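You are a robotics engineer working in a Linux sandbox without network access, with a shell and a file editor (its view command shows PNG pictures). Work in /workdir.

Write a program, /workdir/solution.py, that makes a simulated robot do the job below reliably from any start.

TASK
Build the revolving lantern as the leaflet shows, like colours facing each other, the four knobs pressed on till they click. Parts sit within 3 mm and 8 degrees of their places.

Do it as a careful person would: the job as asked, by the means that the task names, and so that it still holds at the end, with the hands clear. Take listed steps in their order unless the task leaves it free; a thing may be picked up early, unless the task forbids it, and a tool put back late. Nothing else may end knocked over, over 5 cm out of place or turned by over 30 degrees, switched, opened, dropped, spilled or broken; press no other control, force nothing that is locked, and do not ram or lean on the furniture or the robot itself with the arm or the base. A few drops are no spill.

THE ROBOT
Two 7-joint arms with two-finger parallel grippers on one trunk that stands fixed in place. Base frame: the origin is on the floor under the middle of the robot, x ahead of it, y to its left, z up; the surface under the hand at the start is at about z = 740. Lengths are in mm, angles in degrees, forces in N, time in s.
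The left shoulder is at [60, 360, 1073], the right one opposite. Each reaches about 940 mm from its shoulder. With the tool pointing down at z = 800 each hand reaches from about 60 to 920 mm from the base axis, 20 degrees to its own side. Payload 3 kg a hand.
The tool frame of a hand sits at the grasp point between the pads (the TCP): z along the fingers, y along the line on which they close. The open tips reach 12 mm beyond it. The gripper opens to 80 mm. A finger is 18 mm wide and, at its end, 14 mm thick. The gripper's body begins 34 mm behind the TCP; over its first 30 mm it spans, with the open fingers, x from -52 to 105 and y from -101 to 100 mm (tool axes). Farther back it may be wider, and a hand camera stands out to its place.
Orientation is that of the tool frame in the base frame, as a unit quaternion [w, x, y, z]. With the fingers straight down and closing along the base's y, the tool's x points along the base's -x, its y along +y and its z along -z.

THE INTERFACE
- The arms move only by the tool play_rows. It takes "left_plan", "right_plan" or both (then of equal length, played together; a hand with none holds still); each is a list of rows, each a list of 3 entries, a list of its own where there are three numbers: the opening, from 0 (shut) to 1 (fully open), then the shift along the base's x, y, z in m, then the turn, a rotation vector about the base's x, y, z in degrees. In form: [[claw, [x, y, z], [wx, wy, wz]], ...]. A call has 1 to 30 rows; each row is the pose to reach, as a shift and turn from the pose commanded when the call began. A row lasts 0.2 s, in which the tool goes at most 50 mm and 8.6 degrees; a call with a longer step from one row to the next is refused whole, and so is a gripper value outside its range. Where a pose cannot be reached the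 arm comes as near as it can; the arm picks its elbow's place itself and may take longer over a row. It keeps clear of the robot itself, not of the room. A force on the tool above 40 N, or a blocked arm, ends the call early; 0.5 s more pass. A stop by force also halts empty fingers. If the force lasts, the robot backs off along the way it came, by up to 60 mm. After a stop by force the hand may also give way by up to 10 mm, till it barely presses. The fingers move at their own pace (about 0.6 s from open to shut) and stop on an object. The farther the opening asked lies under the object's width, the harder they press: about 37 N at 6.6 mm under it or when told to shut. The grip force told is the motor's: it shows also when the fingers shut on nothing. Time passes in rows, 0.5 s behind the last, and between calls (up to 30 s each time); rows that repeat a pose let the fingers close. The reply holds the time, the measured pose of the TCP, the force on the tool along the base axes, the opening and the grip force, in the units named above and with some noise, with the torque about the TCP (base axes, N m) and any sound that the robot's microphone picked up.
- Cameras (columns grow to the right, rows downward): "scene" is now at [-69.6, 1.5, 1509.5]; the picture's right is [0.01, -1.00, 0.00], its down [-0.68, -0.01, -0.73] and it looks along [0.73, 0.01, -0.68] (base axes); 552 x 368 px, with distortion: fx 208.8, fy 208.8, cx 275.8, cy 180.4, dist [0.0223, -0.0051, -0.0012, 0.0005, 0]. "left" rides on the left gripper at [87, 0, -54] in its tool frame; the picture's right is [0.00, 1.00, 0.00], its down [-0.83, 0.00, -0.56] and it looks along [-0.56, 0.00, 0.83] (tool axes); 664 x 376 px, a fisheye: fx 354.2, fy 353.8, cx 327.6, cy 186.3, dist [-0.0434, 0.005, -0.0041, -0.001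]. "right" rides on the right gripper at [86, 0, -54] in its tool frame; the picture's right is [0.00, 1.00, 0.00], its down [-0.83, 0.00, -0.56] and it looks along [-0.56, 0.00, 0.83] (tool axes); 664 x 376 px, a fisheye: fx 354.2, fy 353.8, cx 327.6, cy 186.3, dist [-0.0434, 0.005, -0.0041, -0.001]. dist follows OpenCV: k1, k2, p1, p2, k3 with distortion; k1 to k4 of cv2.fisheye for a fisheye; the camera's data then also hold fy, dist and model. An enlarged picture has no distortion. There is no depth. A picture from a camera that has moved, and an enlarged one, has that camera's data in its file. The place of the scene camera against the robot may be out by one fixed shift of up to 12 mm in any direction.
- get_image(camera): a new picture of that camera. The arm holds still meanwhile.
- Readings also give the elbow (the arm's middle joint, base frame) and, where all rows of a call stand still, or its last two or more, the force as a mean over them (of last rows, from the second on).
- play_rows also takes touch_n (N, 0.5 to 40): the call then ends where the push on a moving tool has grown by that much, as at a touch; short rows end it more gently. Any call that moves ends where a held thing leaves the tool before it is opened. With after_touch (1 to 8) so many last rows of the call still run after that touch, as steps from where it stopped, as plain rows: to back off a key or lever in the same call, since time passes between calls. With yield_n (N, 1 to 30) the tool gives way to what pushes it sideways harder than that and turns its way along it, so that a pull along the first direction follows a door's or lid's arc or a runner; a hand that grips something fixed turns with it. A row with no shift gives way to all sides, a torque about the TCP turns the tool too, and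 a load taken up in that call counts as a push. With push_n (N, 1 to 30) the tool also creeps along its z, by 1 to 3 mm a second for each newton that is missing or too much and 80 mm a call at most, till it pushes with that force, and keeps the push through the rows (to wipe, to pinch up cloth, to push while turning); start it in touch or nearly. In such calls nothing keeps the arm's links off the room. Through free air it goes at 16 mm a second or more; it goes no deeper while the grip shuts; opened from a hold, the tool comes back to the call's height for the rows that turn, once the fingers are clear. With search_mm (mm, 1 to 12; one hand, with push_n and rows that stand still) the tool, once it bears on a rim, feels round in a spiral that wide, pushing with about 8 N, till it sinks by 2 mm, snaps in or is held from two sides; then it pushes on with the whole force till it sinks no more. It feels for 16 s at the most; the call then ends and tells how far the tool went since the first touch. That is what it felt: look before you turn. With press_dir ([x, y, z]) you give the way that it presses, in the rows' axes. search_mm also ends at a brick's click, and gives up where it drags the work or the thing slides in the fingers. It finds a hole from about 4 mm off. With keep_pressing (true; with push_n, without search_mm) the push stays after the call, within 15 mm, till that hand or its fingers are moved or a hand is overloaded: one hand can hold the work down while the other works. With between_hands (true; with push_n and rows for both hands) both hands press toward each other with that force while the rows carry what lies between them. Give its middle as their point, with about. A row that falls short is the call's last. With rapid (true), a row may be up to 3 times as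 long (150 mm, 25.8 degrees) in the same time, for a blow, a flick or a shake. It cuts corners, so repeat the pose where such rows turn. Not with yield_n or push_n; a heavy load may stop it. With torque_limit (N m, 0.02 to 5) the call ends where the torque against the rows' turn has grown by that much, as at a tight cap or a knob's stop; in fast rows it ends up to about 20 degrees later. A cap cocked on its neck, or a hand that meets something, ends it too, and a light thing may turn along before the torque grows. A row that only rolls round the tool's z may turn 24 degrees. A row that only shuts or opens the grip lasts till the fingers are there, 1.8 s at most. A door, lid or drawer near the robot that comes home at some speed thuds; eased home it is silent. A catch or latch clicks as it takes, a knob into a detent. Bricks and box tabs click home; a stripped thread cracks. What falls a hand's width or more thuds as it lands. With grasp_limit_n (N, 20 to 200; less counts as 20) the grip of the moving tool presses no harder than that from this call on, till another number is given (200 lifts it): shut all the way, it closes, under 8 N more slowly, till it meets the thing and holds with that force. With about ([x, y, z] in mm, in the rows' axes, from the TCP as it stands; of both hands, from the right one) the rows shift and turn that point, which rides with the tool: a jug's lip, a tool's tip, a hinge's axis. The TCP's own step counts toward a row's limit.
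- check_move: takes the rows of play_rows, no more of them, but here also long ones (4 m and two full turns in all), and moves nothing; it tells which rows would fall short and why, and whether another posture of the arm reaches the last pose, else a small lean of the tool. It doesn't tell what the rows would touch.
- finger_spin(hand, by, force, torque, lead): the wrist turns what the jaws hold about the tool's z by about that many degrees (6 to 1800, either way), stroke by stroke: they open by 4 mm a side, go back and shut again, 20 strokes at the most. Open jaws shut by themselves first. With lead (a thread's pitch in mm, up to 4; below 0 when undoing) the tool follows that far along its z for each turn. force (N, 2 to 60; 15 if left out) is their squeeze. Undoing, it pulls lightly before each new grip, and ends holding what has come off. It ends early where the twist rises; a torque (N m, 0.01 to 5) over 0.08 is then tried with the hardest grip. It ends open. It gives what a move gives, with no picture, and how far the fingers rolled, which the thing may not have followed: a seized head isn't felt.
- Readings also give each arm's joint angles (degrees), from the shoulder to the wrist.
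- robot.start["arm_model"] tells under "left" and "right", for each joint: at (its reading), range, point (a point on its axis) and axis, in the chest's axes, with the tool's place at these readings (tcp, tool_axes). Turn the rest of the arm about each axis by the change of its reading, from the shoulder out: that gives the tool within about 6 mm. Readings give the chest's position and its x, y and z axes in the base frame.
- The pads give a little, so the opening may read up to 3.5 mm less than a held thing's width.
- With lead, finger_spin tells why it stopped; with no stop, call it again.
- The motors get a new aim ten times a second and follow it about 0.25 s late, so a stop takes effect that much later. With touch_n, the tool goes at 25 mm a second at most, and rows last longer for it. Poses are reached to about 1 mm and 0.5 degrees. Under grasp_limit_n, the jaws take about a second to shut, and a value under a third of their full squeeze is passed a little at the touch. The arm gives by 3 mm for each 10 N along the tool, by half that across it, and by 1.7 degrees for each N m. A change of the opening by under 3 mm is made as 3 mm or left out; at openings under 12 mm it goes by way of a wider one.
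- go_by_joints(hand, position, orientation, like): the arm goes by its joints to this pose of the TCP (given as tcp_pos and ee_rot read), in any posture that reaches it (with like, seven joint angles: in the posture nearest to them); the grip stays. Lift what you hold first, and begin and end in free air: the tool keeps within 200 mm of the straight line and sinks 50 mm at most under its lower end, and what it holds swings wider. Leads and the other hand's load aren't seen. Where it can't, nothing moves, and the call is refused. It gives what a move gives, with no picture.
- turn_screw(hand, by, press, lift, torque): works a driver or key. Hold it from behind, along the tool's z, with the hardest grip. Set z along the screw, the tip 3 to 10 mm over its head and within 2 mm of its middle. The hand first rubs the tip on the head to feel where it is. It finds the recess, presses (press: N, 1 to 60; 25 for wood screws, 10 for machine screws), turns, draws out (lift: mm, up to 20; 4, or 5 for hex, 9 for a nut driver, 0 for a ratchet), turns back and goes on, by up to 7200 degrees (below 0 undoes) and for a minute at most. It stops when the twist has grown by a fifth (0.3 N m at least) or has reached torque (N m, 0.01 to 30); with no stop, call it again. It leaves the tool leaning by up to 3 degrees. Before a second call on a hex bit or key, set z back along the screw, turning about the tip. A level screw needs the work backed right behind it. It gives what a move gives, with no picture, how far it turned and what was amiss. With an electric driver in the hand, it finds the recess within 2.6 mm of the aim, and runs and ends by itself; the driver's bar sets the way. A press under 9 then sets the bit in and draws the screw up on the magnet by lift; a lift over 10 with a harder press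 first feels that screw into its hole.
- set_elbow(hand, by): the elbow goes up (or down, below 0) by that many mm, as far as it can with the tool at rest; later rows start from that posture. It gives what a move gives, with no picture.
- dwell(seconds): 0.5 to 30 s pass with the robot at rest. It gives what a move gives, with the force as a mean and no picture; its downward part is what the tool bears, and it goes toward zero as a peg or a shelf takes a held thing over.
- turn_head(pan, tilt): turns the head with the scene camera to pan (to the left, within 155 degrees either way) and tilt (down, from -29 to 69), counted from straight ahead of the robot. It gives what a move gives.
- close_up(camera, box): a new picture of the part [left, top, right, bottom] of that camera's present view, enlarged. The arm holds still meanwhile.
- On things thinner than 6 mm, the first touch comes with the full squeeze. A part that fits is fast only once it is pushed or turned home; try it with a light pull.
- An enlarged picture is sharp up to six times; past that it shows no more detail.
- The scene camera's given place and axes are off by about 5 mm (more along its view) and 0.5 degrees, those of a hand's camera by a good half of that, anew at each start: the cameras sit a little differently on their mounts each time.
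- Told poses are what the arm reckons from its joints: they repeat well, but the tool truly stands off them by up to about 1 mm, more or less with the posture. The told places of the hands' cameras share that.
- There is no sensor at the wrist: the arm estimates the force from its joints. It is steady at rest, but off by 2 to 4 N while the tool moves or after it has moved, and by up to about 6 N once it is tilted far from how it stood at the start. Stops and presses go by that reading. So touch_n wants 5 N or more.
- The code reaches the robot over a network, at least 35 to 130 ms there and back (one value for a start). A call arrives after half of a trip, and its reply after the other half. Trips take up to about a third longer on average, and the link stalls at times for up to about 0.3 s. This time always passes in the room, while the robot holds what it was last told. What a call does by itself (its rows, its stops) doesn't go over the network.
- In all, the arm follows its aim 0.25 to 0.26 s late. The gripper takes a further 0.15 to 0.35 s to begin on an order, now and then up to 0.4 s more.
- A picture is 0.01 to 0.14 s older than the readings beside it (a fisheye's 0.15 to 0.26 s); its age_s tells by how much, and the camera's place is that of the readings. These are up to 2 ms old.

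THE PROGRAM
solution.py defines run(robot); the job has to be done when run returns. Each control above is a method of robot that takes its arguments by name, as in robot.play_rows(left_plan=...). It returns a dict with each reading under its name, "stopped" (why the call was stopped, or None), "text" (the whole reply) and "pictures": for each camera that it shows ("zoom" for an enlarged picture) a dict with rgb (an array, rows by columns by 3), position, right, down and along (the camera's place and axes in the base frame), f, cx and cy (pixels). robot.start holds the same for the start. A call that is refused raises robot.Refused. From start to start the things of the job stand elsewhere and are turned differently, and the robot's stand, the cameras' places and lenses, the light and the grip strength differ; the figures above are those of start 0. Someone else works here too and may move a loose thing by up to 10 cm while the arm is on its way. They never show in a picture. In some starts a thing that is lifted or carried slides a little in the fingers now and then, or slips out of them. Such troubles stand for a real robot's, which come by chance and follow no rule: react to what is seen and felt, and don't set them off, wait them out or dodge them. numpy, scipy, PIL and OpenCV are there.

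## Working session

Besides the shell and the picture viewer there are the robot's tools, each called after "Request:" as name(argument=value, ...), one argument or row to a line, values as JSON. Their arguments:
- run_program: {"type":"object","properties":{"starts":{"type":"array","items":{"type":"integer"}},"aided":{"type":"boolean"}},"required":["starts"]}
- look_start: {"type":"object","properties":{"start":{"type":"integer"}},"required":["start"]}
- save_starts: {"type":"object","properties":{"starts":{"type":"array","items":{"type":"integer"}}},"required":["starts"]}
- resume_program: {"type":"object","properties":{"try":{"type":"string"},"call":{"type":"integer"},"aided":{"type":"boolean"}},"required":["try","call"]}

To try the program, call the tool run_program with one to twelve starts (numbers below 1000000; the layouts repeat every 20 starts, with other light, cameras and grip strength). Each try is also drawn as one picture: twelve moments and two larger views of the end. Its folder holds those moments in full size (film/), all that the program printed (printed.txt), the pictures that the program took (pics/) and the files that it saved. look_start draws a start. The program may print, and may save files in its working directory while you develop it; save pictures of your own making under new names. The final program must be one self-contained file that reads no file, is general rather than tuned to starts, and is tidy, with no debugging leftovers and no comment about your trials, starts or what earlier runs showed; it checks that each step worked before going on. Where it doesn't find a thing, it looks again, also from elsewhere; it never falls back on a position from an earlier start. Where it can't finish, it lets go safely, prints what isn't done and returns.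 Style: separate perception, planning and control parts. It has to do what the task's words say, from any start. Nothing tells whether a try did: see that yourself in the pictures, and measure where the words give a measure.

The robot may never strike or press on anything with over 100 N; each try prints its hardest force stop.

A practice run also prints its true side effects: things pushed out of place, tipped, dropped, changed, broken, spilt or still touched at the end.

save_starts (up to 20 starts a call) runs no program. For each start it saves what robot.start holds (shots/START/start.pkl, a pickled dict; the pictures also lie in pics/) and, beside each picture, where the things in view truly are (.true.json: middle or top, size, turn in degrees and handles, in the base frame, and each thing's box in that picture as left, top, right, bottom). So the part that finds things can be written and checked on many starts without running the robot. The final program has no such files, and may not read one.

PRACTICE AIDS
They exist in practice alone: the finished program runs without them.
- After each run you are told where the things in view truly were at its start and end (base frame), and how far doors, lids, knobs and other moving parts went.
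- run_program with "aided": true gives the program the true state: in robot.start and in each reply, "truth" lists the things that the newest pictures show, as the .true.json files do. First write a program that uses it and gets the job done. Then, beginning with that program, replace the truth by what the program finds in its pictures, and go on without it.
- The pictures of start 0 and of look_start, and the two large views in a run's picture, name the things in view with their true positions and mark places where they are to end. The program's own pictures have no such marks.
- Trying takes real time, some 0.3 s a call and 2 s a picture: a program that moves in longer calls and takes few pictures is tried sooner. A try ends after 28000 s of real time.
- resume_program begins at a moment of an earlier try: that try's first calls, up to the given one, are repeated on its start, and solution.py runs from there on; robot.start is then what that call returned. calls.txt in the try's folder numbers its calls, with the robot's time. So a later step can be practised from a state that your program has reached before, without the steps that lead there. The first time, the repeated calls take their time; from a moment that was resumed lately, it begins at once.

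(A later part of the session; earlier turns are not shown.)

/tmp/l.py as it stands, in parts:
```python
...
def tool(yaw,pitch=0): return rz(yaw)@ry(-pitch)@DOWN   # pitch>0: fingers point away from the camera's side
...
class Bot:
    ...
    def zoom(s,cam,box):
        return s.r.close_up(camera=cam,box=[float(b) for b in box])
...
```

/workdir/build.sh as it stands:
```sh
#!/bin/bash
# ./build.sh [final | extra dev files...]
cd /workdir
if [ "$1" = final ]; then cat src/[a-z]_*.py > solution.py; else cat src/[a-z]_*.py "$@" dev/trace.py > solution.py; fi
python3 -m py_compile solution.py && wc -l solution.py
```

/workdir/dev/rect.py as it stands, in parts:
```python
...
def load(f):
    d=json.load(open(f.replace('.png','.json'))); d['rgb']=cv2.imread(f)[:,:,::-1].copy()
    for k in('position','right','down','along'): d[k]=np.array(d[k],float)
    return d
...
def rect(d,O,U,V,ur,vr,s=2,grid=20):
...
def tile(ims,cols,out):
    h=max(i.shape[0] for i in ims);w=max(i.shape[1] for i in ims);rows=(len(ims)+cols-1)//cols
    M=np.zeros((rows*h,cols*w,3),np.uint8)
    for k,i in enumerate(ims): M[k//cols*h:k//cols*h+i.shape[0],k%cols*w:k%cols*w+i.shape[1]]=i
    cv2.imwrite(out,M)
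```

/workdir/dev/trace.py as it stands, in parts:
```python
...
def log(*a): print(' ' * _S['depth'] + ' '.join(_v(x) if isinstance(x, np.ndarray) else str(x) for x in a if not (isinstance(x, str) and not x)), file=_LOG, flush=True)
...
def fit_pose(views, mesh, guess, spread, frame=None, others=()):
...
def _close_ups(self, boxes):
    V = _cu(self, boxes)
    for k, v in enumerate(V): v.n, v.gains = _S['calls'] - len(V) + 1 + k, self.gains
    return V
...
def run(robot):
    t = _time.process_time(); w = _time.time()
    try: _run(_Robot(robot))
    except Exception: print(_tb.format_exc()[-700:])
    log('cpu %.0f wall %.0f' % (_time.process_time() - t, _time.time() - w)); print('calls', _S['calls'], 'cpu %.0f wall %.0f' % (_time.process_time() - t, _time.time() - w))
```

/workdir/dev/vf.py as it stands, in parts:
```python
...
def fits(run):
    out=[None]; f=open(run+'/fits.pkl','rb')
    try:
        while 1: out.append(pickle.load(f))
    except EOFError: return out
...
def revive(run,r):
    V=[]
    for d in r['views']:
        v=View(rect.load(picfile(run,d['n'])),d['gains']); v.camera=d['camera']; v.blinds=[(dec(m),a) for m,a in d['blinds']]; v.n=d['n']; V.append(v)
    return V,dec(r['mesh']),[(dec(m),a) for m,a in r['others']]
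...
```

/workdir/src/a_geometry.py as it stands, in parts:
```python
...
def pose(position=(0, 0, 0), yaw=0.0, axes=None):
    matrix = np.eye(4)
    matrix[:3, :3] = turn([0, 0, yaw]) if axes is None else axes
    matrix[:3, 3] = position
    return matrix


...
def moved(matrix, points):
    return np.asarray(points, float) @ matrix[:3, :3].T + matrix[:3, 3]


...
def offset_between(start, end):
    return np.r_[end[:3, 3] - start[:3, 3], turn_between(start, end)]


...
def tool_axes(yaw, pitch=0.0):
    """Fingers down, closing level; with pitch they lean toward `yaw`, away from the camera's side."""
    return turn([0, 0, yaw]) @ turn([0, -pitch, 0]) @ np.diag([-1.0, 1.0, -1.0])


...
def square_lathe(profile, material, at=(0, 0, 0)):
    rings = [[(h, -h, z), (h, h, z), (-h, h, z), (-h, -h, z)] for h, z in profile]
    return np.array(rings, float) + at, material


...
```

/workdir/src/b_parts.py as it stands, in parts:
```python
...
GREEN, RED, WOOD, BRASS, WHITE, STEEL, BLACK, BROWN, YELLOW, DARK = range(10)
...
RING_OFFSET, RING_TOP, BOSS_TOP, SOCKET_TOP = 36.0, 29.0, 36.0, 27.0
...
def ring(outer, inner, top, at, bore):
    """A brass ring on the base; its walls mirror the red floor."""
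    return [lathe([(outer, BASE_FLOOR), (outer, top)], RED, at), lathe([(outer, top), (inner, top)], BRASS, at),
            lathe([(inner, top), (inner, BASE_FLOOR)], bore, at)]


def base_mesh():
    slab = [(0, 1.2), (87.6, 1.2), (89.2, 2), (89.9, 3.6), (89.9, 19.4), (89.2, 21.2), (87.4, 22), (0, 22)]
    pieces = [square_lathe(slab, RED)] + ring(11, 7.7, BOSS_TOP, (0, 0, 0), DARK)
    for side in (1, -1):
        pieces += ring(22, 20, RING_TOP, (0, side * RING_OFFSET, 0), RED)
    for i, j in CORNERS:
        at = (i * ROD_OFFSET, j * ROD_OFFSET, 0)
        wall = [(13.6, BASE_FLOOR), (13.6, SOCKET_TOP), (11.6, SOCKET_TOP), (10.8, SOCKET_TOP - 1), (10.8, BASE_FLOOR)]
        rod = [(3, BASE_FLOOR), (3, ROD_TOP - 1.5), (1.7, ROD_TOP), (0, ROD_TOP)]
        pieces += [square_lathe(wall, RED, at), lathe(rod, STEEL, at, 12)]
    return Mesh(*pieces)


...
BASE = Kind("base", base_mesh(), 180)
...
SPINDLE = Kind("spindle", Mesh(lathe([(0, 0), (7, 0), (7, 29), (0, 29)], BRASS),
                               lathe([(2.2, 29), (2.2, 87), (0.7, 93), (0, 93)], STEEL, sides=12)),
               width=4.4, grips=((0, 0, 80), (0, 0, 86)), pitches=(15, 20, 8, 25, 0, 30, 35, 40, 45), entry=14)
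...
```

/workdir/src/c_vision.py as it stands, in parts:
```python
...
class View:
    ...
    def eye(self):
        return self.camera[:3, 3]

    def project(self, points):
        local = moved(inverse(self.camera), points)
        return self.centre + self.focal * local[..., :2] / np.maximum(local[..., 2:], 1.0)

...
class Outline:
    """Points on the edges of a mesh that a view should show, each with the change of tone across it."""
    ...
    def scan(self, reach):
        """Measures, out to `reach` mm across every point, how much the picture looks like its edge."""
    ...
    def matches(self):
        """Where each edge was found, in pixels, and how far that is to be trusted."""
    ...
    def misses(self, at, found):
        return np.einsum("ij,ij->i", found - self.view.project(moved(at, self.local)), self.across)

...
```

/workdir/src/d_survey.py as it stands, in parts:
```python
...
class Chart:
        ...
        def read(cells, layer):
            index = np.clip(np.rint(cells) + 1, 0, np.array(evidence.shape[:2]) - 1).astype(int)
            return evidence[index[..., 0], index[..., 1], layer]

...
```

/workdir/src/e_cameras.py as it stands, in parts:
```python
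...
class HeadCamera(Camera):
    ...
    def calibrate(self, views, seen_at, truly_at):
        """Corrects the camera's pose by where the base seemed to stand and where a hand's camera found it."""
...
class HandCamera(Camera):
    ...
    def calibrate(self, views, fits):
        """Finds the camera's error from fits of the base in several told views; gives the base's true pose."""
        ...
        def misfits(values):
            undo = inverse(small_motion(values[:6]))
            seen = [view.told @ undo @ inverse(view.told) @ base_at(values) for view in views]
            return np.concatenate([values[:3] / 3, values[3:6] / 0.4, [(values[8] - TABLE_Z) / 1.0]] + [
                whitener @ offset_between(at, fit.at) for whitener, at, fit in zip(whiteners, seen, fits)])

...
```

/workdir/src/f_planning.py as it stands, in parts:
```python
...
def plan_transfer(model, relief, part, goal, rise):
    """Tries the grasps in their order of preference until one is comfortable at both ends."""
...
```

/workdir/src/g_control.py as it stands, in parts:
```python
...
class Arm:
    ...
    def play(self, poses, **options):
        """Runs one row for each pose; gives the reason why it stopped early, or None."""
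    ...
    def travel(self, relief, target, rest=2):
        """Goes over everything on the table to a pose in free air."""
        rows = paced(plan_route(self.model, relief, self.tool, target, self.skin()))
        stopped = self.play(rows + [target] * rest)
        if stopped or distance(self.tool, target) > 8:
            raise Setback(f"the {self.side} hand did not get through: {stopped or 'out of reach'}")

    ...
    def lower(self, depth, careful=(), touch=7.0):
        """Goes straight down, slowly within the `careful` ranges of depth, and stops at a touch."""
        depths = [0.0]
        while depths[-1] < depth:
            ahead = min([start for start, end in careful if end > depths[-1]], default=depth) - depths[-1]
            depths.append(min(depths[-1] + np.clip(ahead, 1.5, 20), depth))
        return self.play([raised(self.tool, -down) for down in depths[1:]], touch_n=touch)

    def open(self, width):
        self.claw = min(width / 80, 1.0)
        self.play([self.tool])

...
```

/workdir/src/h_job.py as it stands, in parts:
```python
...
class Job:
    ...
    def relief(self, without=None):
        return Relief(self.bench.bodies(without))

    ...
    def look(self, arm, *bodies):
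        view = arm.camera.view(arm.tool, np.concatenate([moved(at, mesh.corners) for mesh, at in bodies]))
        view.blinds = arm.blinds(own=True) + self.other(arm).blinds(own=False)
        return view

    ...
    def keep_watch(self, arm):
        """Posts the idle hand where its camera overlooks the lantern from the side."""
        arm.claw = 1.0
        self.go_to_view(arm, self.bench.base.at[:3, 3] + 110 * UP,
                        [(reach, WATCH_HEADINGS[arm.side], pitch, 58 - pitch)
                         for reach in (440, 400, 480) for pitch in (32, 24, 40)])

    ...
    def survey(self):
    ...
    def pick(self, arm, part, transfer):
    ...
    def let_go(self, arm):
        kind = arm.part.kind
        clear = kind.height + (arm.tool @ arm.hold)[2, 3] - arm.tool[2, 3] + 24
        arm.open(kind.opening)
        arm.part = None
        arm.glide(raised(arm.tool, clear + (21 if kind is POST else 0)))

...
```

View /tmp/a.png

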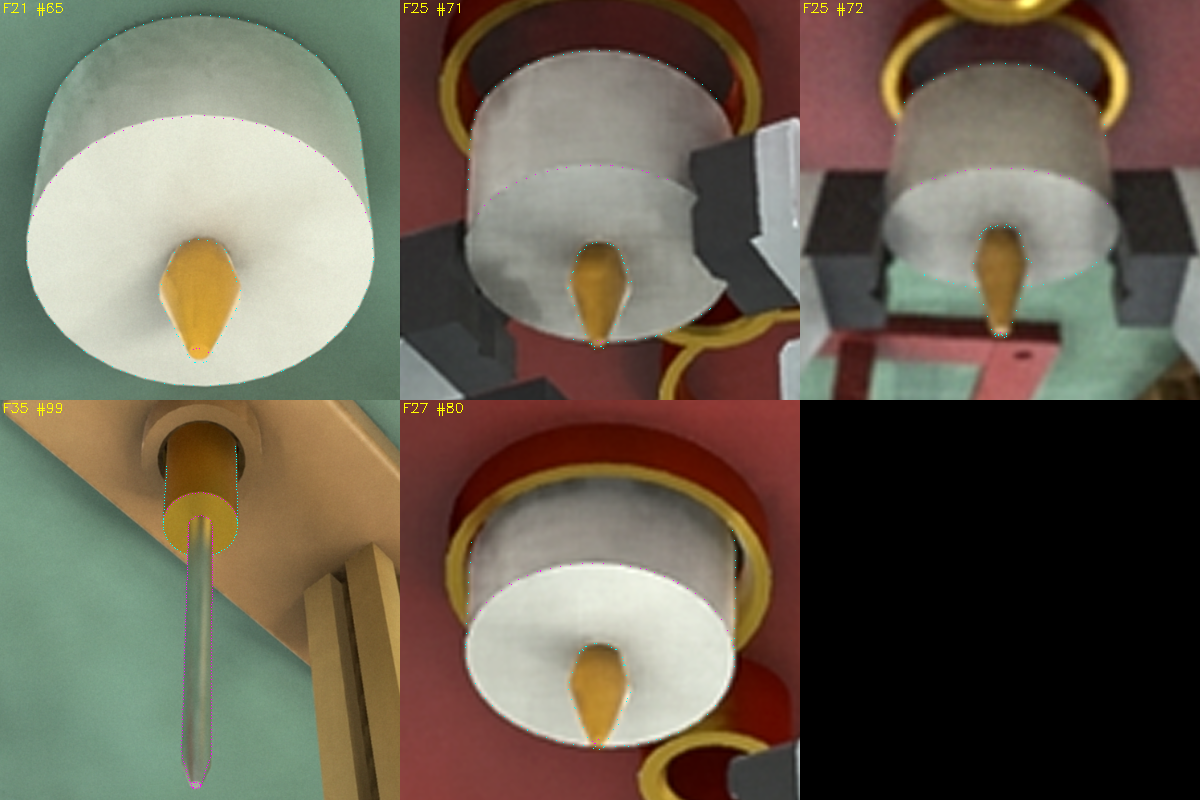

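```bash
cd /workdir && cat > /tmp/t.py <<'E'
exec(open('dev/vf.py').read().split("if __name__")[0])
run='runs/009_start0';F=fits(run)
for ks,near in(((1,2,3,4),(21,28,35)),((5,6,7,8),(14,))):
    V=[];FF=[]
    for k in ks:
        v,m,o=revive(run,F[k]); V+=v; FF.append(fit_pose(v,m,F[k]['guess'],F[k]['spread'],None,o))
    c=HandCamera.__new__(HandCamera); B=c.calibrate(V,FF); print('err',offset_between(np.eye(4),c.error),B[:3,3])
    for v in V:
        f=fit_pose([v],m,B,(2,2,2,.3,.3,.3),None,o); print('  ',offset_between(B,f.at),round(f.support,2))
        O=Outline(v,m,f.at,o,900).scan(.8); fd,t=O.matches(); r=O.misses(f.at,fd)/O.scale
        out=np.sign(np.einsum('ij,ij->i',O.across,O.pixels-v.project(moved(f.at,[0,0,11]))))
        L=O.local; slab=(np.abs(L[:,:2]).max(1)>85)&O.coloured&(t>.5)
        print('      slab low %.2f (%d) high %.2f (%d)'%(np.median((r*out)[slab&(L[:,2]<10)]),(slab&(L[:,2]<10)).sum(),np.median((r*out)[slab&(L[:,2]>10)]),(slab&(L[:,2]>10)).sum()))
    for k in near:
        v,m,o=revive(run,F[k]); f=fit_pose(v,m,F[k]['at'],(5,5,5,.05,.05,0),None,o); print('near',k,f.at[:3,3],f.support)
E
python3 /tmp/t.py
```

```text
err [ 0.52  4.84 -2.64 -0.1   0.1   0.03] [743.06   7.79 741.36]
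   [ 0.11  0.46  0.5   0.16 -0.1   0.04] 0.95
      slab low -0.45 (64) high 0.02 (152)
   [-0.23 -0.01  0.05 -0.03  0.   -0.03] 0.74
      slab low -1.89 (57) high -0.06 (98)
   [-0.12  0.14  0.18 -0.07 -0.04  0.02] 0.91
      slab low -0.28 (65) high -0.05 (143)
   [-0.53  0.34  0.41  0.02 -0.01 -0.03] 0.61
      slab low -0.90 (114) high -0.12 (98)
near 21 [635.72 271.79 742.81] 0.9647887323943662
near 28 [685.68 369.27 742.68] 0.9659863945578231
near 35 [835.93 227.05 754.28] 0.7848101265822784
err [-0.13  0.37  2.7   0.01 -0.12 -0.16] [742.41   9.25 740.35]
   [-0.27 -0.09  1.14  0.03 -0.01  0.1 ] 0.94
      slab low -0.30 (66) high 0.13 (153)
   [-0.46 -0.14  0.45  0.07  0.07  0.  ] 0.77
      slab low -1.69 (76) high -0.10 (98)
   [-0.02  0.23 -0.25  0.07  0.14 -0.03] 0.92
      slab low -0.26 (66) high -0.02 (140)
   [ 1.49  0.08 -0.83  0.02 -0.03 -0.05] 0.86
      slab low -0.16 (115) high 0.01 (94)
near 14 [623.57  14.08 741.91] 0.7400881057268722
```

```bash
cd /workdir && python3 - <<'E'
p='src/b_parts.py'; s=open(p).read()
s=s.replace('''    slab = [(0, 1.2), (87.6, 1.2), (89.2, 2), (89.9, 3.6), (89.9, 19.4), (89.2, 21.2), (87.4, 22), (0, 22)]
    pieces = [square_lathe(slab, RED)] + ring(11, 7.7, BOSS_TOP, (0, 0, 0), DARK)
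''','''    """The foot of the glossy slab mirrors the table, so it gets the material whose edges are never measured."""
    slab = [(89.9, 3), (89.9, 19.4), (89.2, 21.2), (87.4, 22), (0, 22)]
    pieces = [square_lathe([(89.9, 0), (89.9, 3)], BLACK), square_lathe(slab, RED)]
    pieces += ring(11, 7.7, BOSS_TOP, (0, 0, 0), DARK)
''')
open(p,'w').write(s)
E
cat > /tmp/t.py <<'E'
exec(open('dev/vf.py').read().split("if __name__")[0])
run='runs/009_start0';F=fits(run)
for ks,near in(((1,2,3,4),(21,28,35,24,31)),((5,6,7,8),(14,))):
  for zs in (1.0,10.):
    V=[];FF=[]
    for k in ks:
        v,m,o=revive(run,F[k]); V+=v; FF.append(fit_pose(v,m,F[k]['guess'],F[k]['spread'],None,o))
    src=open('src/e_cameras.py').read().replace("TABLE_Z) / 1.0","TABLE_Z) / %f"%zs); exec(src)
    c=HandCamera.__new__(HandCamera); B=c.calibrate(V,FF); print('err',offset_between(np.eye(4),c.error),B[:3,3])
    for v in V:
        f=fit_pose([v],m,B,(2,2,2,.3,.3,.3),None,o); print('  ',offset_between(B,f.at),round(f.support,2))
    for k in near:
        v,m,o=revive(run,F[k]); v[0].camera=v[0].told@c.error
        if k in(24,31): m=BASE.mesh
        f=fit_pose(v,m,F[k]['at'],(5,5,5,.05,.05,0),None,o); print('near',k,f.at[:3,3],round(f.support,2))
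E
python3 /tmp/t.py
```

```text
err [ 0.38  3.93 -3.83 -0.1   0.1  -0.01] [743.14   7.38 740.32]
   [-0.02  1.31  0.8   0.05  0.02  0.01] 0.86
   [-1.08  1.07  1.04 -0.1  -0.05 -0.01] 0.57
   [-1.03  0.29  1.06 -0.   -0.02  0.03] 0.83
   [ 0.46 -0.72 -0.5  -0.03 -0.04 -0.03] 0.72
near 21 [634.27 272.05 743.08] 0.96
near 28 [684.2  369.15 742.95] 0.97
near 35 [834.54 226.29 754.5 ] 0.76
near 24 [752.41  18.37 741.96] 0.95
near 31 [751.59  15.33 742.06] 0.78
err [ 0.39  4.3  -4.18 -0.1   0.11 -0.01] [743.16   7.43 740.87]
   [-0.02  1.15  0.78  0.05  0.02  0.01] 0.84
   [ 1.27 -2.06 -2.71 -0.03 -0.05 -0.03] 0.76
   [-0.94  0.29  1.04 -0.01 -0.02  0.03] 0.83
   [ 0.39 -0.65 -0.55 -0.03 -0.04 -0.03] 0.72
near 21 [634.32 272.05 743.59] 0.96
near 28 [684.25 369.16 743.46] 0.97
near 35 [834.53 226.31 755.  ] 0.75
near 24 [752.41  18.33 742.46] 0.94
near 31 [751.59  15.37 742.56] 0.79
err [-0.31  0.2   1.65  0.06 -0.09 -0.17] [742.7    9.39 739.55]
   [-0.45 -0.68  1.74  0.08  0.02  0.1 ] 0.84
   [ 0.87  2.05 -2.12  0.09  0.05  0.05] 0.77
   [-0.81  0.21  0.44  0.03  0.12 -0.06] 0.84
   [ 0.61 -0.71 -0.25 -0.   -0.   -0.07] 0.75
near 14 [622.7   13.98 742.65] 0.73
err [-0.33 -0.26  2.22  0.07 -0.09 -0.17] [742.72   9.38 738.78]
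   [-0.41 -0.74  1.73  0.08  0.02  0.1 ] 0.85
   [-0.99 -0.69  1.07  0.17 -0.   -0.02] 0.61
   [-0.92  0.19  0.46  0.03  0.13 -0.06] 0.84
   [ 0.78 -0.53 -0.17 -0.01  0.   -0.07] 0.75
near 14 [622.63  13.95 741.91] 0.73
```

```bash
cd /workdir && python3 - <<'E'
p='src/b_parts.py'; s=open(p).read()
s=s.replace('''    """The foot of the glossy slab mirrors the table, so it gets the material whose edges are never measured."""
    slab = [(89.9, 3), (89.9, 19.4), (89.2, 21.2), (87.4, 22), (0, 22)]
    pieces = [square_lathe([(89.9, 0), (89.9, 3)], BLACK), square_lathe(slab, RED)]
    pieces += ring(11, 7.7, BOSS_TOP, (0, 0, 0), DARK)
''','''    slab = [(0, 1.2), (87.6, 1.2), (89.2, 2), (89.9, 3.6), (89.9, 19.4), (89.2, 21.2), (87.4, 22), (0, 22)]
    pieces = [square_lathe(slab, RED)] + ring(11, 7.7, BOSS_TOP, (0, 0, 0), DARK)
''')
open(p,'w').write(s)
E
cat > dev/x1.py <<'E'
def run(robot):
    j=Job(robot); j.survey()
    for side,y in(('left',420),('right',-400)):
        a=j.arms[side]; a.travel(j.relief(),pose((560,y,900),axes=tool_axes(0,-20)))
        for w in(80,30):
            a.open(w); a.camera._close_ups([(327-w*1.9-70,230,327+w*1.9+70,376)]); log('width',a.width,a.tool)
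        j.keep_watch(a)
    sp=next(p for p in j.bench.loose if p.kind is SPINDLE)
    arm=j.arms['left']
    home=sp.at
    for k in range(3):
        t=plan_transfer(arm.model,j.relief(sp),sp,sp.at,30)
        j.pick(arm,sp,t); arm.play([arm.tool]*10); j.look(arm,(SPINDLE.mesh,arm.tool@arm.hold))
        arm.lower(27,[(10,30)],touch=5); j.let_go(arm); j.bench.loose.append(sp)
E
./build.sh dev/x1.py
```

```text
1680 solution.py
```

Request:
run_program(
  starts=[0,20,1],
)

```text
start 0: the program ran to its end; ended at 59 s after 29 calls; force stops 0; side effects: none; picture: runs/010_start0/film.png
truly, at the start (base frame, mm): lantern base middle [743.0, 8.0, 824.0], turned -90.0 degrees; lantern post middle [916.0, 427.0, 814.0], turned -112.0 degrees; lantern panel middle [869.0, -161.0, 808.0], turned -20.0 degrees; lantern post middle [896.0, 377.0, 814.0], turned -112.0 degrees; lantern panel middle [852.0, -209.0, 808.0], turned -20.0 degrees; lantern post middle [876.0, 327.0, 814.0], turned -112.0 degrees; lantern panel middle [837.0, -251.0, 808.0], turned -20.0 degrees; lantern post middle [856.0, 277.0, 814.0], turned -112.0 degrees; lantern panel middle [819.0, -300.0, 808.0], turned -20.0 degrees; tea light middle [636.0, 271.0, 757.0], turned -93.0 degrees; tea light middle [686.0, 369.0, 757.0], turned -106.0 degrees; lantern spindle middle [836.0, 227.0, 798.0], turned -112.0 degrees; shadow wheel middle [721.0, 254.0, 771.0], turned -94.0 degrees; lantern top middle [649.0, -246.0, 762.0], turned -106.0 degrees; lantern knob middle [554.0, 84.0, 751.0], turned -127.0 degrees; lantern knob middle [624.0, 14.0, 751.0], turned -101.0 degrees
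truly, at the end (base frame, mm): lantern base middle [743.0, 8.0, 824.0], turned -90.0 degrees; lantern post middle [916.0, 427.0, 814.0], turned -112.0 degrees; lantern panel middle [869.0, -161.0, 808.0], turned -20.0 degrees; lantern post middle [896.0, 377.0, 814.0], turned -112.0 degrees; lantern panel middle [852.0, -209.0, 808.0], turned -20.0 degrees; lantern post middle [876.0, 327.0, 814.0], turned -112.0 degrees; lantern panel middle [837.0, -251.0, 808.0], turned -20.0 degrees; lantern post middle [856.0, 277.0, 814.0], turned -112.0 degrees; lantern panel middle [819.0, -300.0, 808.0], turned -20.0 degrees; tea light middle [636.0, 271.0, 757.0], turned -93.0 degrees; tea light middle [686.0, 369.0, 757.0], turned -106.0 degrees; lantern spindle middle [836.0, 227.0, 798.0], turned -112.0 degrees; shadow wheel middle [721.0, 254.0, 771.0], turned -94.0 degrees; lantern top middle [649.0, -246.0, 762.0], turned -106.0 degrees; lantern knob middle [554.0, 84.0, 751.0], turned -127.0 degrees; lantern knob middle [624.0, 14.0, 751.0], turned -101.0 degrees
 isinstance(x, np.ndarray) else str(x) for x in a if not (isinstance(x, str) and not x)), file=_LOG, flush=True)
                                                    ~~^^^
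  File "solution.py", line 1615, in _v
    def _v(x, d=1): return '(' + ' '.join(('%.*f' % (d, y)).replace('-0.' + '0' * d, '0') for y in x) + ')'
                                 ~~~~~~~~^^^^^^^^^^^^^^^^^^^^^^^^^^^^^^^^^^^^^^^^^^^^^^^^^^^^^^^^^^^^
  File "solution.py", line 1615, in <genexpr>
    def _v(x, d=1): return '(' + ' '.join(('%.*f' % (d, y)).replace('-0.' + '0' * d, '0') for y in x) + ')'
                                           ~~~~~~~^~~~~~~~
TypeError: only length-1 arrays can be converted to Python scalars

calls 29 cpu 19 wall 68

start 20: the program ran to its end; ended at 60 s after 29 calls; force stops 0; side effects: none; picture: runs/010_start20/film.png
truly, at the start (base frame, mm): lantern base middle [743.0, 8.0, 824.0], turned -90.0 degrees; lantern post middle [916.0, 428.0, 814.0], turned -112.0 degrees; lantern panel middle [869.0, -160.0, 808.0], turned -20.0 degrees; lantern post middle [896.0, 378.0, 814.0], turned -112.0 degrees; lantern panel middle [852.0, -209.0, 808.0], turned -20.0 degrees; lantern post middle [876.0, 327.0, 814.0], turned -112.0 degrees; lantern panel middle [837.0, -251.0, 808.0], turned -20.0 degrees; lantern post middle [856.0, 277.0, 814.0], turned -112.0 degrees; lantern panel middle [819.0, -299.0, 808.0], turned -20.0 degrees; tea light middle [636.0, 272.0, 757.0], turned -93.0 degrees; tea light middle [686.0, 369.0, 757.0], turned -106.0 degrees; lantern spindle middle [836.0, 227.0, 798.0], turned -112.0 degrees; shadow wheel middle [721.0, 255.0, 771.0], turned -94.0 degrees; lantern top middle [650.0, -246.0, 762.0], turned -106.0 degrees; lantern knob middle [554.0, 85.0, 751.0], turned -127.0 degrees; lantern knob middle [624.0, 14.0, 751.0], turned -101.0 degrees
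truly, at the end (base frame, mm): lantern base middle [743.0, 8.0, 824.0], turned -90.0 degrees; lantern post middle [916.0, 428.0, 814.0], turned -112.0 degrees; lantern panel middle [869.0, -160.0, 808.0], turned -20.0 degrees; lantern post middle [896.0, 378.0, 814.0], turned -112.0 degrees; lantern panel middle [852.0, -209.0, 808.0], turned -20.0 degrees; lantern post middle [876.0, 327.0, 814.0], turned -112.0 degrees; lantern panel middle [837.0, -251.0, 808.0], turned -20.0 degrees; lantern post middle [856.0, 277.0, 814.0], turned -112.0 degrees; lantern panel middle [819.0, -299.0, 808.0], turned -20.0 degrees; tea light middle [636.0, 272.0, 757.0], turned -93.0 degrees; tea light middle [686.0, 369.0, 757.0], turned -106.0 degrees; lantern spindle middle [836.0, 227.0, 798.0], turned -112.0 degrees; shadow wheel middle [721.0, 255.0, 771.0], turned -94.0 degrees; lantern top middle [650.0, -246.0, 762.0], turned -106.0 degrees; lantern knob middle [554.0, 85.0, 751.0], turned -127.0 degrees; lantern knob middle [624.0, 14.0, 751.0], turned -101.0 degrees
 isinstance(x, np.ndarray) else str(x) for x in a if not (isinstance(x, str) and not x)), file=_LOG, flush=True)
                                                    ~~^^^
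  File "solution.py", line 1615, in _v
    def _v(x, d=1): return '(' + ' '.join(('%.*f' % (d, y)).replace('-0.' + '0' * d, '0') for y in x) + ')'
                                 ~~~~~~~~^^^^^^^^^^^^^^^^^^^^^^^^^^^^^^^^^^^^^^^^^^^^^^^^^^^^^^^^^^^^
  File "solution.py", line 1615, in <genexpr>
    def _v(x, d=1): return '(' + ' '.join(('%.*f' % (d, y)).replace('-0.' + '0' * d, '0') for y in x) + ')'
                                           ~~~~~~~^~~~~~~~
TypeError: only length-1 arrays can be converted to Python scalars

calls 29 cpu 19 wall 74

start 1: the program ran to its end; ended at 62 s after 29 calls; force stops 0; side effects: none; picture: runs/010_start1/film.png
truly, at the start (base frame, mm): lantern base middle [721.0, 43.0, 824.0], turned -85.0 degrees; lantern post middle [851.0, 455.0, 814.0], turned -84.0 degrees; lantern panel middle [874.0, -198.0, 808.0], turned -30.0 degrees; lantern post middle [857.0, 401.0, 814.0], turned -84.0 degrees; lantern panel middle [848.0, -243.0, 808.0], turned -30.0 degrees; lantern post middle [863.0, 347.0, 814.0], turned -84.0 degrees; lantern panel middle [826.0, -282.0, 808.0], turned -30.0 degrees; lantern post middle [869.0, 294.0, 814.0], turned -84.0 degrees; lantern panel middle [800.0, -326.0, 808.0], turned -30.0 degrees; tea light middle [631.0, 203.0, 757.0], turned -89.0 degrees; tea light middle [619.0, 293.0, 757.0], turned -83.0 degrees; lantern spindle middle [875.0, 240.0, 798.0], turned -84.0 degrees; shadow wheel middle [721.0, 248.0, 771.0], turned -99.0 degrees; lantern top middle [644.0, -218.0, 762.0], turned -97.0 degrees; lantern knob middle [563.0, 157.0, 751.0], turned -97.0 degrees; lantern knob middle [576.0, 84.0, 751.0], turned -80.0 degrees
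truly, at the end (base frame, mm): lantern base middle [721.0, 43.0, 824.0], turned -85.0 degrees; lantern post middle [851.0, 455.0, 814.0], turned -84.0 degrees; lantern panel middle [874.0, -198.0, 808.0], turned -30.0 degrees; lantern post middle [857.0, 401.0, 814.0], turned -84.0 degrees; lantern panel middle [848.0, -243.0, 808.0], turned -30.0 degrees; lantern post middle [863.0, 347.0, 814.0], turned -84.0 degrees; lantern panel middle [826.0, -282.0, 808.0], turned -30.0 degrees; lantern post middle [869.0, 294.0, 814.0], turned -84.0 degrees; lantern panel middle [800.0, -326.0, 808.0], turned -30.0 degrees; tea light middle [631.0, 203.0, 757.0], turned -89.0 degrees; tea light middle [619.0, 293.0, 757.0], turned -83.0 degrees; lantern spindle middle [875.0, 240.0, 798.0], turned -84.0 degrees; shadow wheel middle [721.0, 248.0, 771.0], turned -99.0 degrees; lantern top middle [644.0, -218.0, 762.0], turned -97.0 degrees; lantern knob middle [563.0, 157.0, 751.0], turned -97.0 degrees; lantern knob middle [576.0, 84.0, 751.0], turned -80.0 degrees
 isinstance(x, np.ndarray) else str(x) for x in a if not (isinstance(x, str) and not x)), file=_LOG, flush=True)
                                                    ~~^^^
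  File "solution.py", line 1615, in _v
    def _v(x, d=1): return '(' + ' '.join(('%.*f' % (d, y)).replace('-0.' + '0' * d, '0') for y in x) + ')'
                                 ~~~~~~~~^^^^^^^^^^^^^^^^^^^^^^^^^^^^^^^^^^^^^^^^^^^^^^^^^^^^^^^^^^^^
  File "solution.py", line 1615, in <genexpr>
    def _v(x, d=1): return '(' + ' '.join(('%.*f' % (d, y)).replace('-0.' + '0' * d, '0') for y in x) + ')'
                                           ~~~~~~~^~~~~~~~
TypeError: only length-1 arrays can be converted to Python scalars

calls 29 cpu 20 wall 73
```

```bash
cd /workdir && sed -i "s/log('width',a.width,a.tool)/log('width',a.width)/" dev/x1.py && sed -i "s/except Exception: print(_tb.format_exc()\[-700:\])/except Exception as e: log(_tb.format_exc()); print('EXC', repr(e)[:150])/; s/for y in x) + ')'/for y in np.ravel(x)) + ')'/" dev/trace.py && ./build.sh dev/x1.py
```

```text
1680 solution.py
```

Request:
run_program(
  starts=[0,1],
)

```text
start 0: the program ran to its end; ended at 125 s after 71 calls; force stops 0; side effects: none; picture: runs/011_start0/film.png
truly, at the start (base frame, mm): lantern base middle [743.0, 8.0, 824.0], turned -90.0 degrees; lantern post middle [916.0, 427.0, 814.0], turned -112.0 degrees; lantern panel middle [869.0, -161.0, 808.0], turned -20.0 degrees; lantern post middle [896.0, 377.0, 814.0], turned -112.0 degrees; lantern panel middle [852.0, -209.0, 808.0], turned -20.0 degrees; lantern post middle [876.0, 327.0, 814.0], turned -112.0 degrees; lantern panel middle [837.0, -251.0, 808.0], turned -20.0 degrees; lantern post middle [856.0, 277.0, 814.0], turned -112.0 degrees; lantern panel middle [819.0, -300.0, 808.0], turned -20.0 degrees; tea light middle [636.0, 271.0, 757.0], turned -93.0 degrees; tea light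 middle [686.0, 369.0, 757.0], turned -106.0 degrees; lantern spindle middle [836.0, 227.0, 798.0], turned -112.0 degrees; shadow wheel middle [721.0, 254.0, 771.0], turned -94.0 degrees; lantern top middle [649.0, -246.0, 762.0], turned -106.0 degrees; lantern knob middle [554.0, 84.0, 751.0], turned -127.0 degrees; lantern knob middle [624.0, 14.0, 751.0], turned -101.0 degrees
truly, at the end (base frame, mm): lantern base middle [743.0, 8.0, 824.0], turned -90.0 degrees; lantern post middle [917.0, 428.0, 814.0], turned -112.0 degrees; lantern panel middle [869.0, -161.0, 808.0], turned -20.0 degrees; lantern post middle [896.0, 378.0, 814.0], turned -112.0 degrees; lantern panel middle [852.0, -209.0, 808.0], turned -20.0 degrees; lantern post middle [876.0, 328.0, 814.0], turned -112.0 degrees; lantern panel middle [837.0, -251.0, 808.0], turned -20.0 degrees; lantern post middle [856.0, 277.0, 814.0], turned -112.0 degrees; lantern panel middle [819.0, -300.0, 808.0], turned -20.0 degrees; tea light middle [636.0, 271.0, 757.0], turned -93.0 degrees; tea light middle [686.0, 369.0, 757.0], turned -106.0 degrees; lantern spindle middle [836.0, 228.0, 798.0], turned -111.0 degrees; shadow wheel middle [721.0, 254.0, 771.0], turned -94.0 degrees; lantern top middle [649.0, -246.0, 762.0], turned -106.0 degrees; lantern knob middle [554.0, 84.0, 751.0], turned -127.0 degrees; lantern knob middle [624.0, 14.0, 751.0], turned -101.0 degrees
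calls 71 cpu 20 wall 123

start 1: the program ran to its end; ended at 130 s after 71 calls; force stops 0; side effects: none; picture: runs/011_start1/film.png
truly, at the start (base frame, mm): lantern base middle [721.0, 43.0, 824.0], turned -85.0 degrees; lantern post middle [851.0, 455.0, 814.0], turned -84.0 degrees; lantern panel middle [874.0, -198.0, 808.0], turned -30.0 degrees; lantern post middle [857.0, 401.0, 814.0], turned -84.0 degrees; lantern panel middle [848.0, -243.0, 808.0], turned -30.0 degrees; lantern post middle [863.0, 347.0, 814.0], turned -84.0 degrees; lantern panel middle [826.0, -282.0, 808.0], turned -30.0 degrees; lantern post middle [869.0, 294.0, 814.0], turned -84.0 degrees; lantern panel middle [800.0, -326.0, 808.0], turned -30.0 degrees; tea light middle [631.0, 203.0, 757.0], turned -89.0 degrees; tea light middle [619.0, 293.0, 757.0], turned -83.0 degrees; lantern spindle middle [875.0, 240.0, 798.0], turned -84.0 degrees; shadow wheel middle [721.0, 248.0, 771.0], turned -99.0 degrees; lantern top middle [644.0, -218.0, 762.0], turned -97.0 degrees; lantern knob middle [563.0, 157.0, 751.0], turned -97.0 degrees; lantern knob middle [576.0, 84.0, 751.0], turned -80.0 degrees
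truly, at the end (base frame, mm): lantern base middle [721.0, 43.0, 824.0], turned -85.0 degrees; lantern post middle [852.0, 454.0, 814.0], turned -84.0 degrees; lantern panel middle [874.0, -198.0, 808.0], turned -30.0 degrees; lantern post middle [858.0, 400.0, 814.0], turned -84.0 degrees; lantern panel middle [848.0, -243.0, 808.0], turned -30.0 degrees; lantern post middle [864.0, 346.0, 814.0], turned -84.0 degrees; lantern panel middle [826.0, -282.0, 808.0], turned -30.0 degrees; lantern post middle [870.0, 293.0, 814.0], turned -84.0 degrees; lantern panel middle [800.0, -326.0, 808.0], turned -30.0 degrees; tea light middle [631.0, 203.0, 757.0], turned -89.0 degrees; tea light middle [619.0, 293.0, 757.0], turned -83.0 degrees; lantern spindle middle [876.0, 238.0, 798.0], turned -87.0 degrees; shadow wheel middle [721.0, 248.0, 771.0], turned -99.0 degrees; lantern top middle [644.0, -218.0, 762.0], turned -97.0 degrees; lantern knob middle [563.0, 157.0, 751.0], turned -97.0 degrees; lantern knob middle [576.0, 84.0, 751.0], turned -80.0 degrees
calls 71 cpu 21 wall 132
```

```bash
cd /workdir && for s in 0 1; do ./lg 011_start$s pick | grep -v "^ *#.* c0.20" | cut -c1-260 | head -20; done; python3 - <<'E'
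exec(open('dev/vf.py').read().split("if __name__")[0])
fs=sorted(glob.glob('runs/011_start0/pics/*zoom.png'))[10:14]
print([(f[-12:],json.load(open(f[:-3]+'json'))['f'],cv2.imread(f).shape) for f in fs])
rect.tile([cv2.imread(f) for f in fs[:2]+fs[2:]],2,'/tmp/m.png')
E
```

```text
pick left spindle[836.4 229.0 752.0|-21.6 t0.0] T(pitch 15 g[ 0.  0. 80.] ease 0.98/0.98)
 F10 spindle [40] sup 0.83 d (0.2 -1.8 1.2 -0.1 -0.2 0) [836.6 227.2 753.2|23.4 t0.2]
 #43 L n2 c0.00 (0.0 0.0 0.0) grasp=200.0 > (836.6 226.9 833.2) w4.3 F(-1 -1 2)
 #44 L n4 c0.00 (-0.1 0.0 25.0) > (836.4 227.2 858.1) w4.3 F(-1 -0 1)
#45 L n10 c0.00 (0.0 0.0 0.0) > (836.5 227.1 858.0) w4.3 F(-1 -0 1)
#47 L n13 c0.00 (0.0 0.0 -27.0) touch=5 > (836.8 227.0 833.2) w4.3 F(-2 -1 2) STOP 13
let_go left
pick left spindle[836.6 227.2 753.2|23.4 t0.2] T(pitch 15 g[ 0.  0. 80.] ease 0.98/0.98)
 F11 spindle [51] sup 0.79 d (-0.4 -0.2 0.6 0.1 -0.3 0.0) [836.2 226.9 753.8|23.4 t0.5]
 #54 L n2 c0.00 (0.0 0.0 0.0) grasp=200.0 > (834.8 226.8 833.7) w4.3 F(0 -0 3)
 #55 L n4 c0.00 (-0.2 0 25.0) > (835.0 227.4 858.8) w4.3 F(-2 -2 0)
#56 L n10 c0.00 (0.0 0.0 0.0) > (835.0 227.3 858.8) w4.3 F(-2 -2 0)
#58 L n13 c0.00 (0.0 0.0 -27.0) touch=5 > (835.2 226.8 833.6) w4.3 F(-0 -2 4)
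let_go left
pick left spindle[836.2 226.9 753.8|23.4 t0.5] T(pitch 15 g[ 0.  0. 80.] ease 0.98/0.98)
 F12 spindle [62] sup 0.75 d (-0.2 1.1 0.5 0.0 0 0.0) [836.0 228.0 754.3|23.4 t0.5]
 #65 L n2 c0.00 (0.0 0.0 0.0) grasp=200.0 > (834.9 227.9 834.9) w4.3 F(-3 0 2)
 #66 L n4 c0.00 (-0.2 0 25.0) > (834.9 227.6 859.8) w4.3 F(-0 -0 0)
#67 L n10 c0.00 (0.0 0.0 0.0) > (834.9 227.7 859.6) w4.3 F(-0 -1 0)
#69 L n13 c0.00 (0.0 0.0 -27.0) touch=5 > (835.3 227.8 834.9) w4.3 F(-2 -1 2) STOP 13
pick left spindle[877.8 241.6 752.0|6.6 t0.0] T(pitch 20 g[ 0.  0. 80.] ease 0.55/0.55)
 F10 spindle [40] sup 0.91 d (-2.5 -1.6 1.3 0 0 0.0) [875.3 240.1 753.3|36.6 t0.0]
 #43 L n2 c0.00 (0.0 0.0 0.0) grasp=200.0 > (876.1 241.1 833.5) w4.4 F(1 0 -0)
 #44 L n4 c0.00 (0 0.0 25.0) > (876.1 240.7 858.6) w4.4 F(1 -1 -3)
#45 L n10 c0.00 (0.0 0.0 0.0) > (876.2 240.8 858.6) w4.4 F(1 -1 -2)
#47 L n13 c0.00 (0.0 0.0 -27.0) touch=5 > (875.9 240.6 833.6) w4.4 F(2 0 1) STOP 13
let_go left
pick left spindle[875.3 240.1 753.3|36.6 t0.0] T(pitch 15 g[ 0.  0. 80.] ease 0.52/0.52)
 F11 spindle [51] sup 0.84 d (0.2 -0.9 0.6 0 -0.1 0.0) [875.5 239.2 753.9|36.6 t0.1]
 #54 L n2 c0.00 (0.0 0.0 0.0) grasp=200.0 > (875.7 239.5 833.3) w4.4 F(0 -1 -0)
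 #55 L n4 c0.00 (0 0.0 25.0) > (875.7 239.3 858.6) w4.4 F(2 -1 0)
#56 L n10 c0.00 (0.0 0.0 0.0) > (875.7 239.3 858.3) w4.4 F(2 -1 0)
#58 L n13 c0.00 (0.0 0.0 -27.0) touch=5 > (876.0 239.3 833.2) w4.4 F(1 -1 2)
let_go left
pick left spindle[875.5 239.2 753.9|36.6 t0.1] T(pitch 15 g[ 0.  0. 80.] ease 0.52/0.52)
 F12 spindle [62] sup 0.88 d (0.3 -0.5 0.4 0.1 0 0.0) [875.8 238.7 754.2|36.6 t0.2]
 #65 L n2 c0.00 (0.0 0.0 0.0) grasp=200.0 > (875.3 237.9 834.4) w4.4 F(1 -2 -0)
 #66 L n4 c0.00 (-0.1 0 25.0) > (875.2 238.4 859.1) w4.4 F(2 -1 -1)
#67 L n10 c0.00 (0.0 0.0 0.0) > (875.2 238.4 858.9) w4.4 F(2 -1 -1)
#69 L n13 c0.00 (0.0 0.0 -27.0) touch=5 > (875.5 238.0 834.3) w4.4 F(-0 -2 1) STOP 13
[('036_zoom.png', 383.1, (664, 664, 3)), ('038_zoom.png', 774.5, (664, 664, 3)), ('043_zoom.png', 383.1, (664, 664, 3)), ('046_zoom.png', 774.5, (664, 664, 3))]
```

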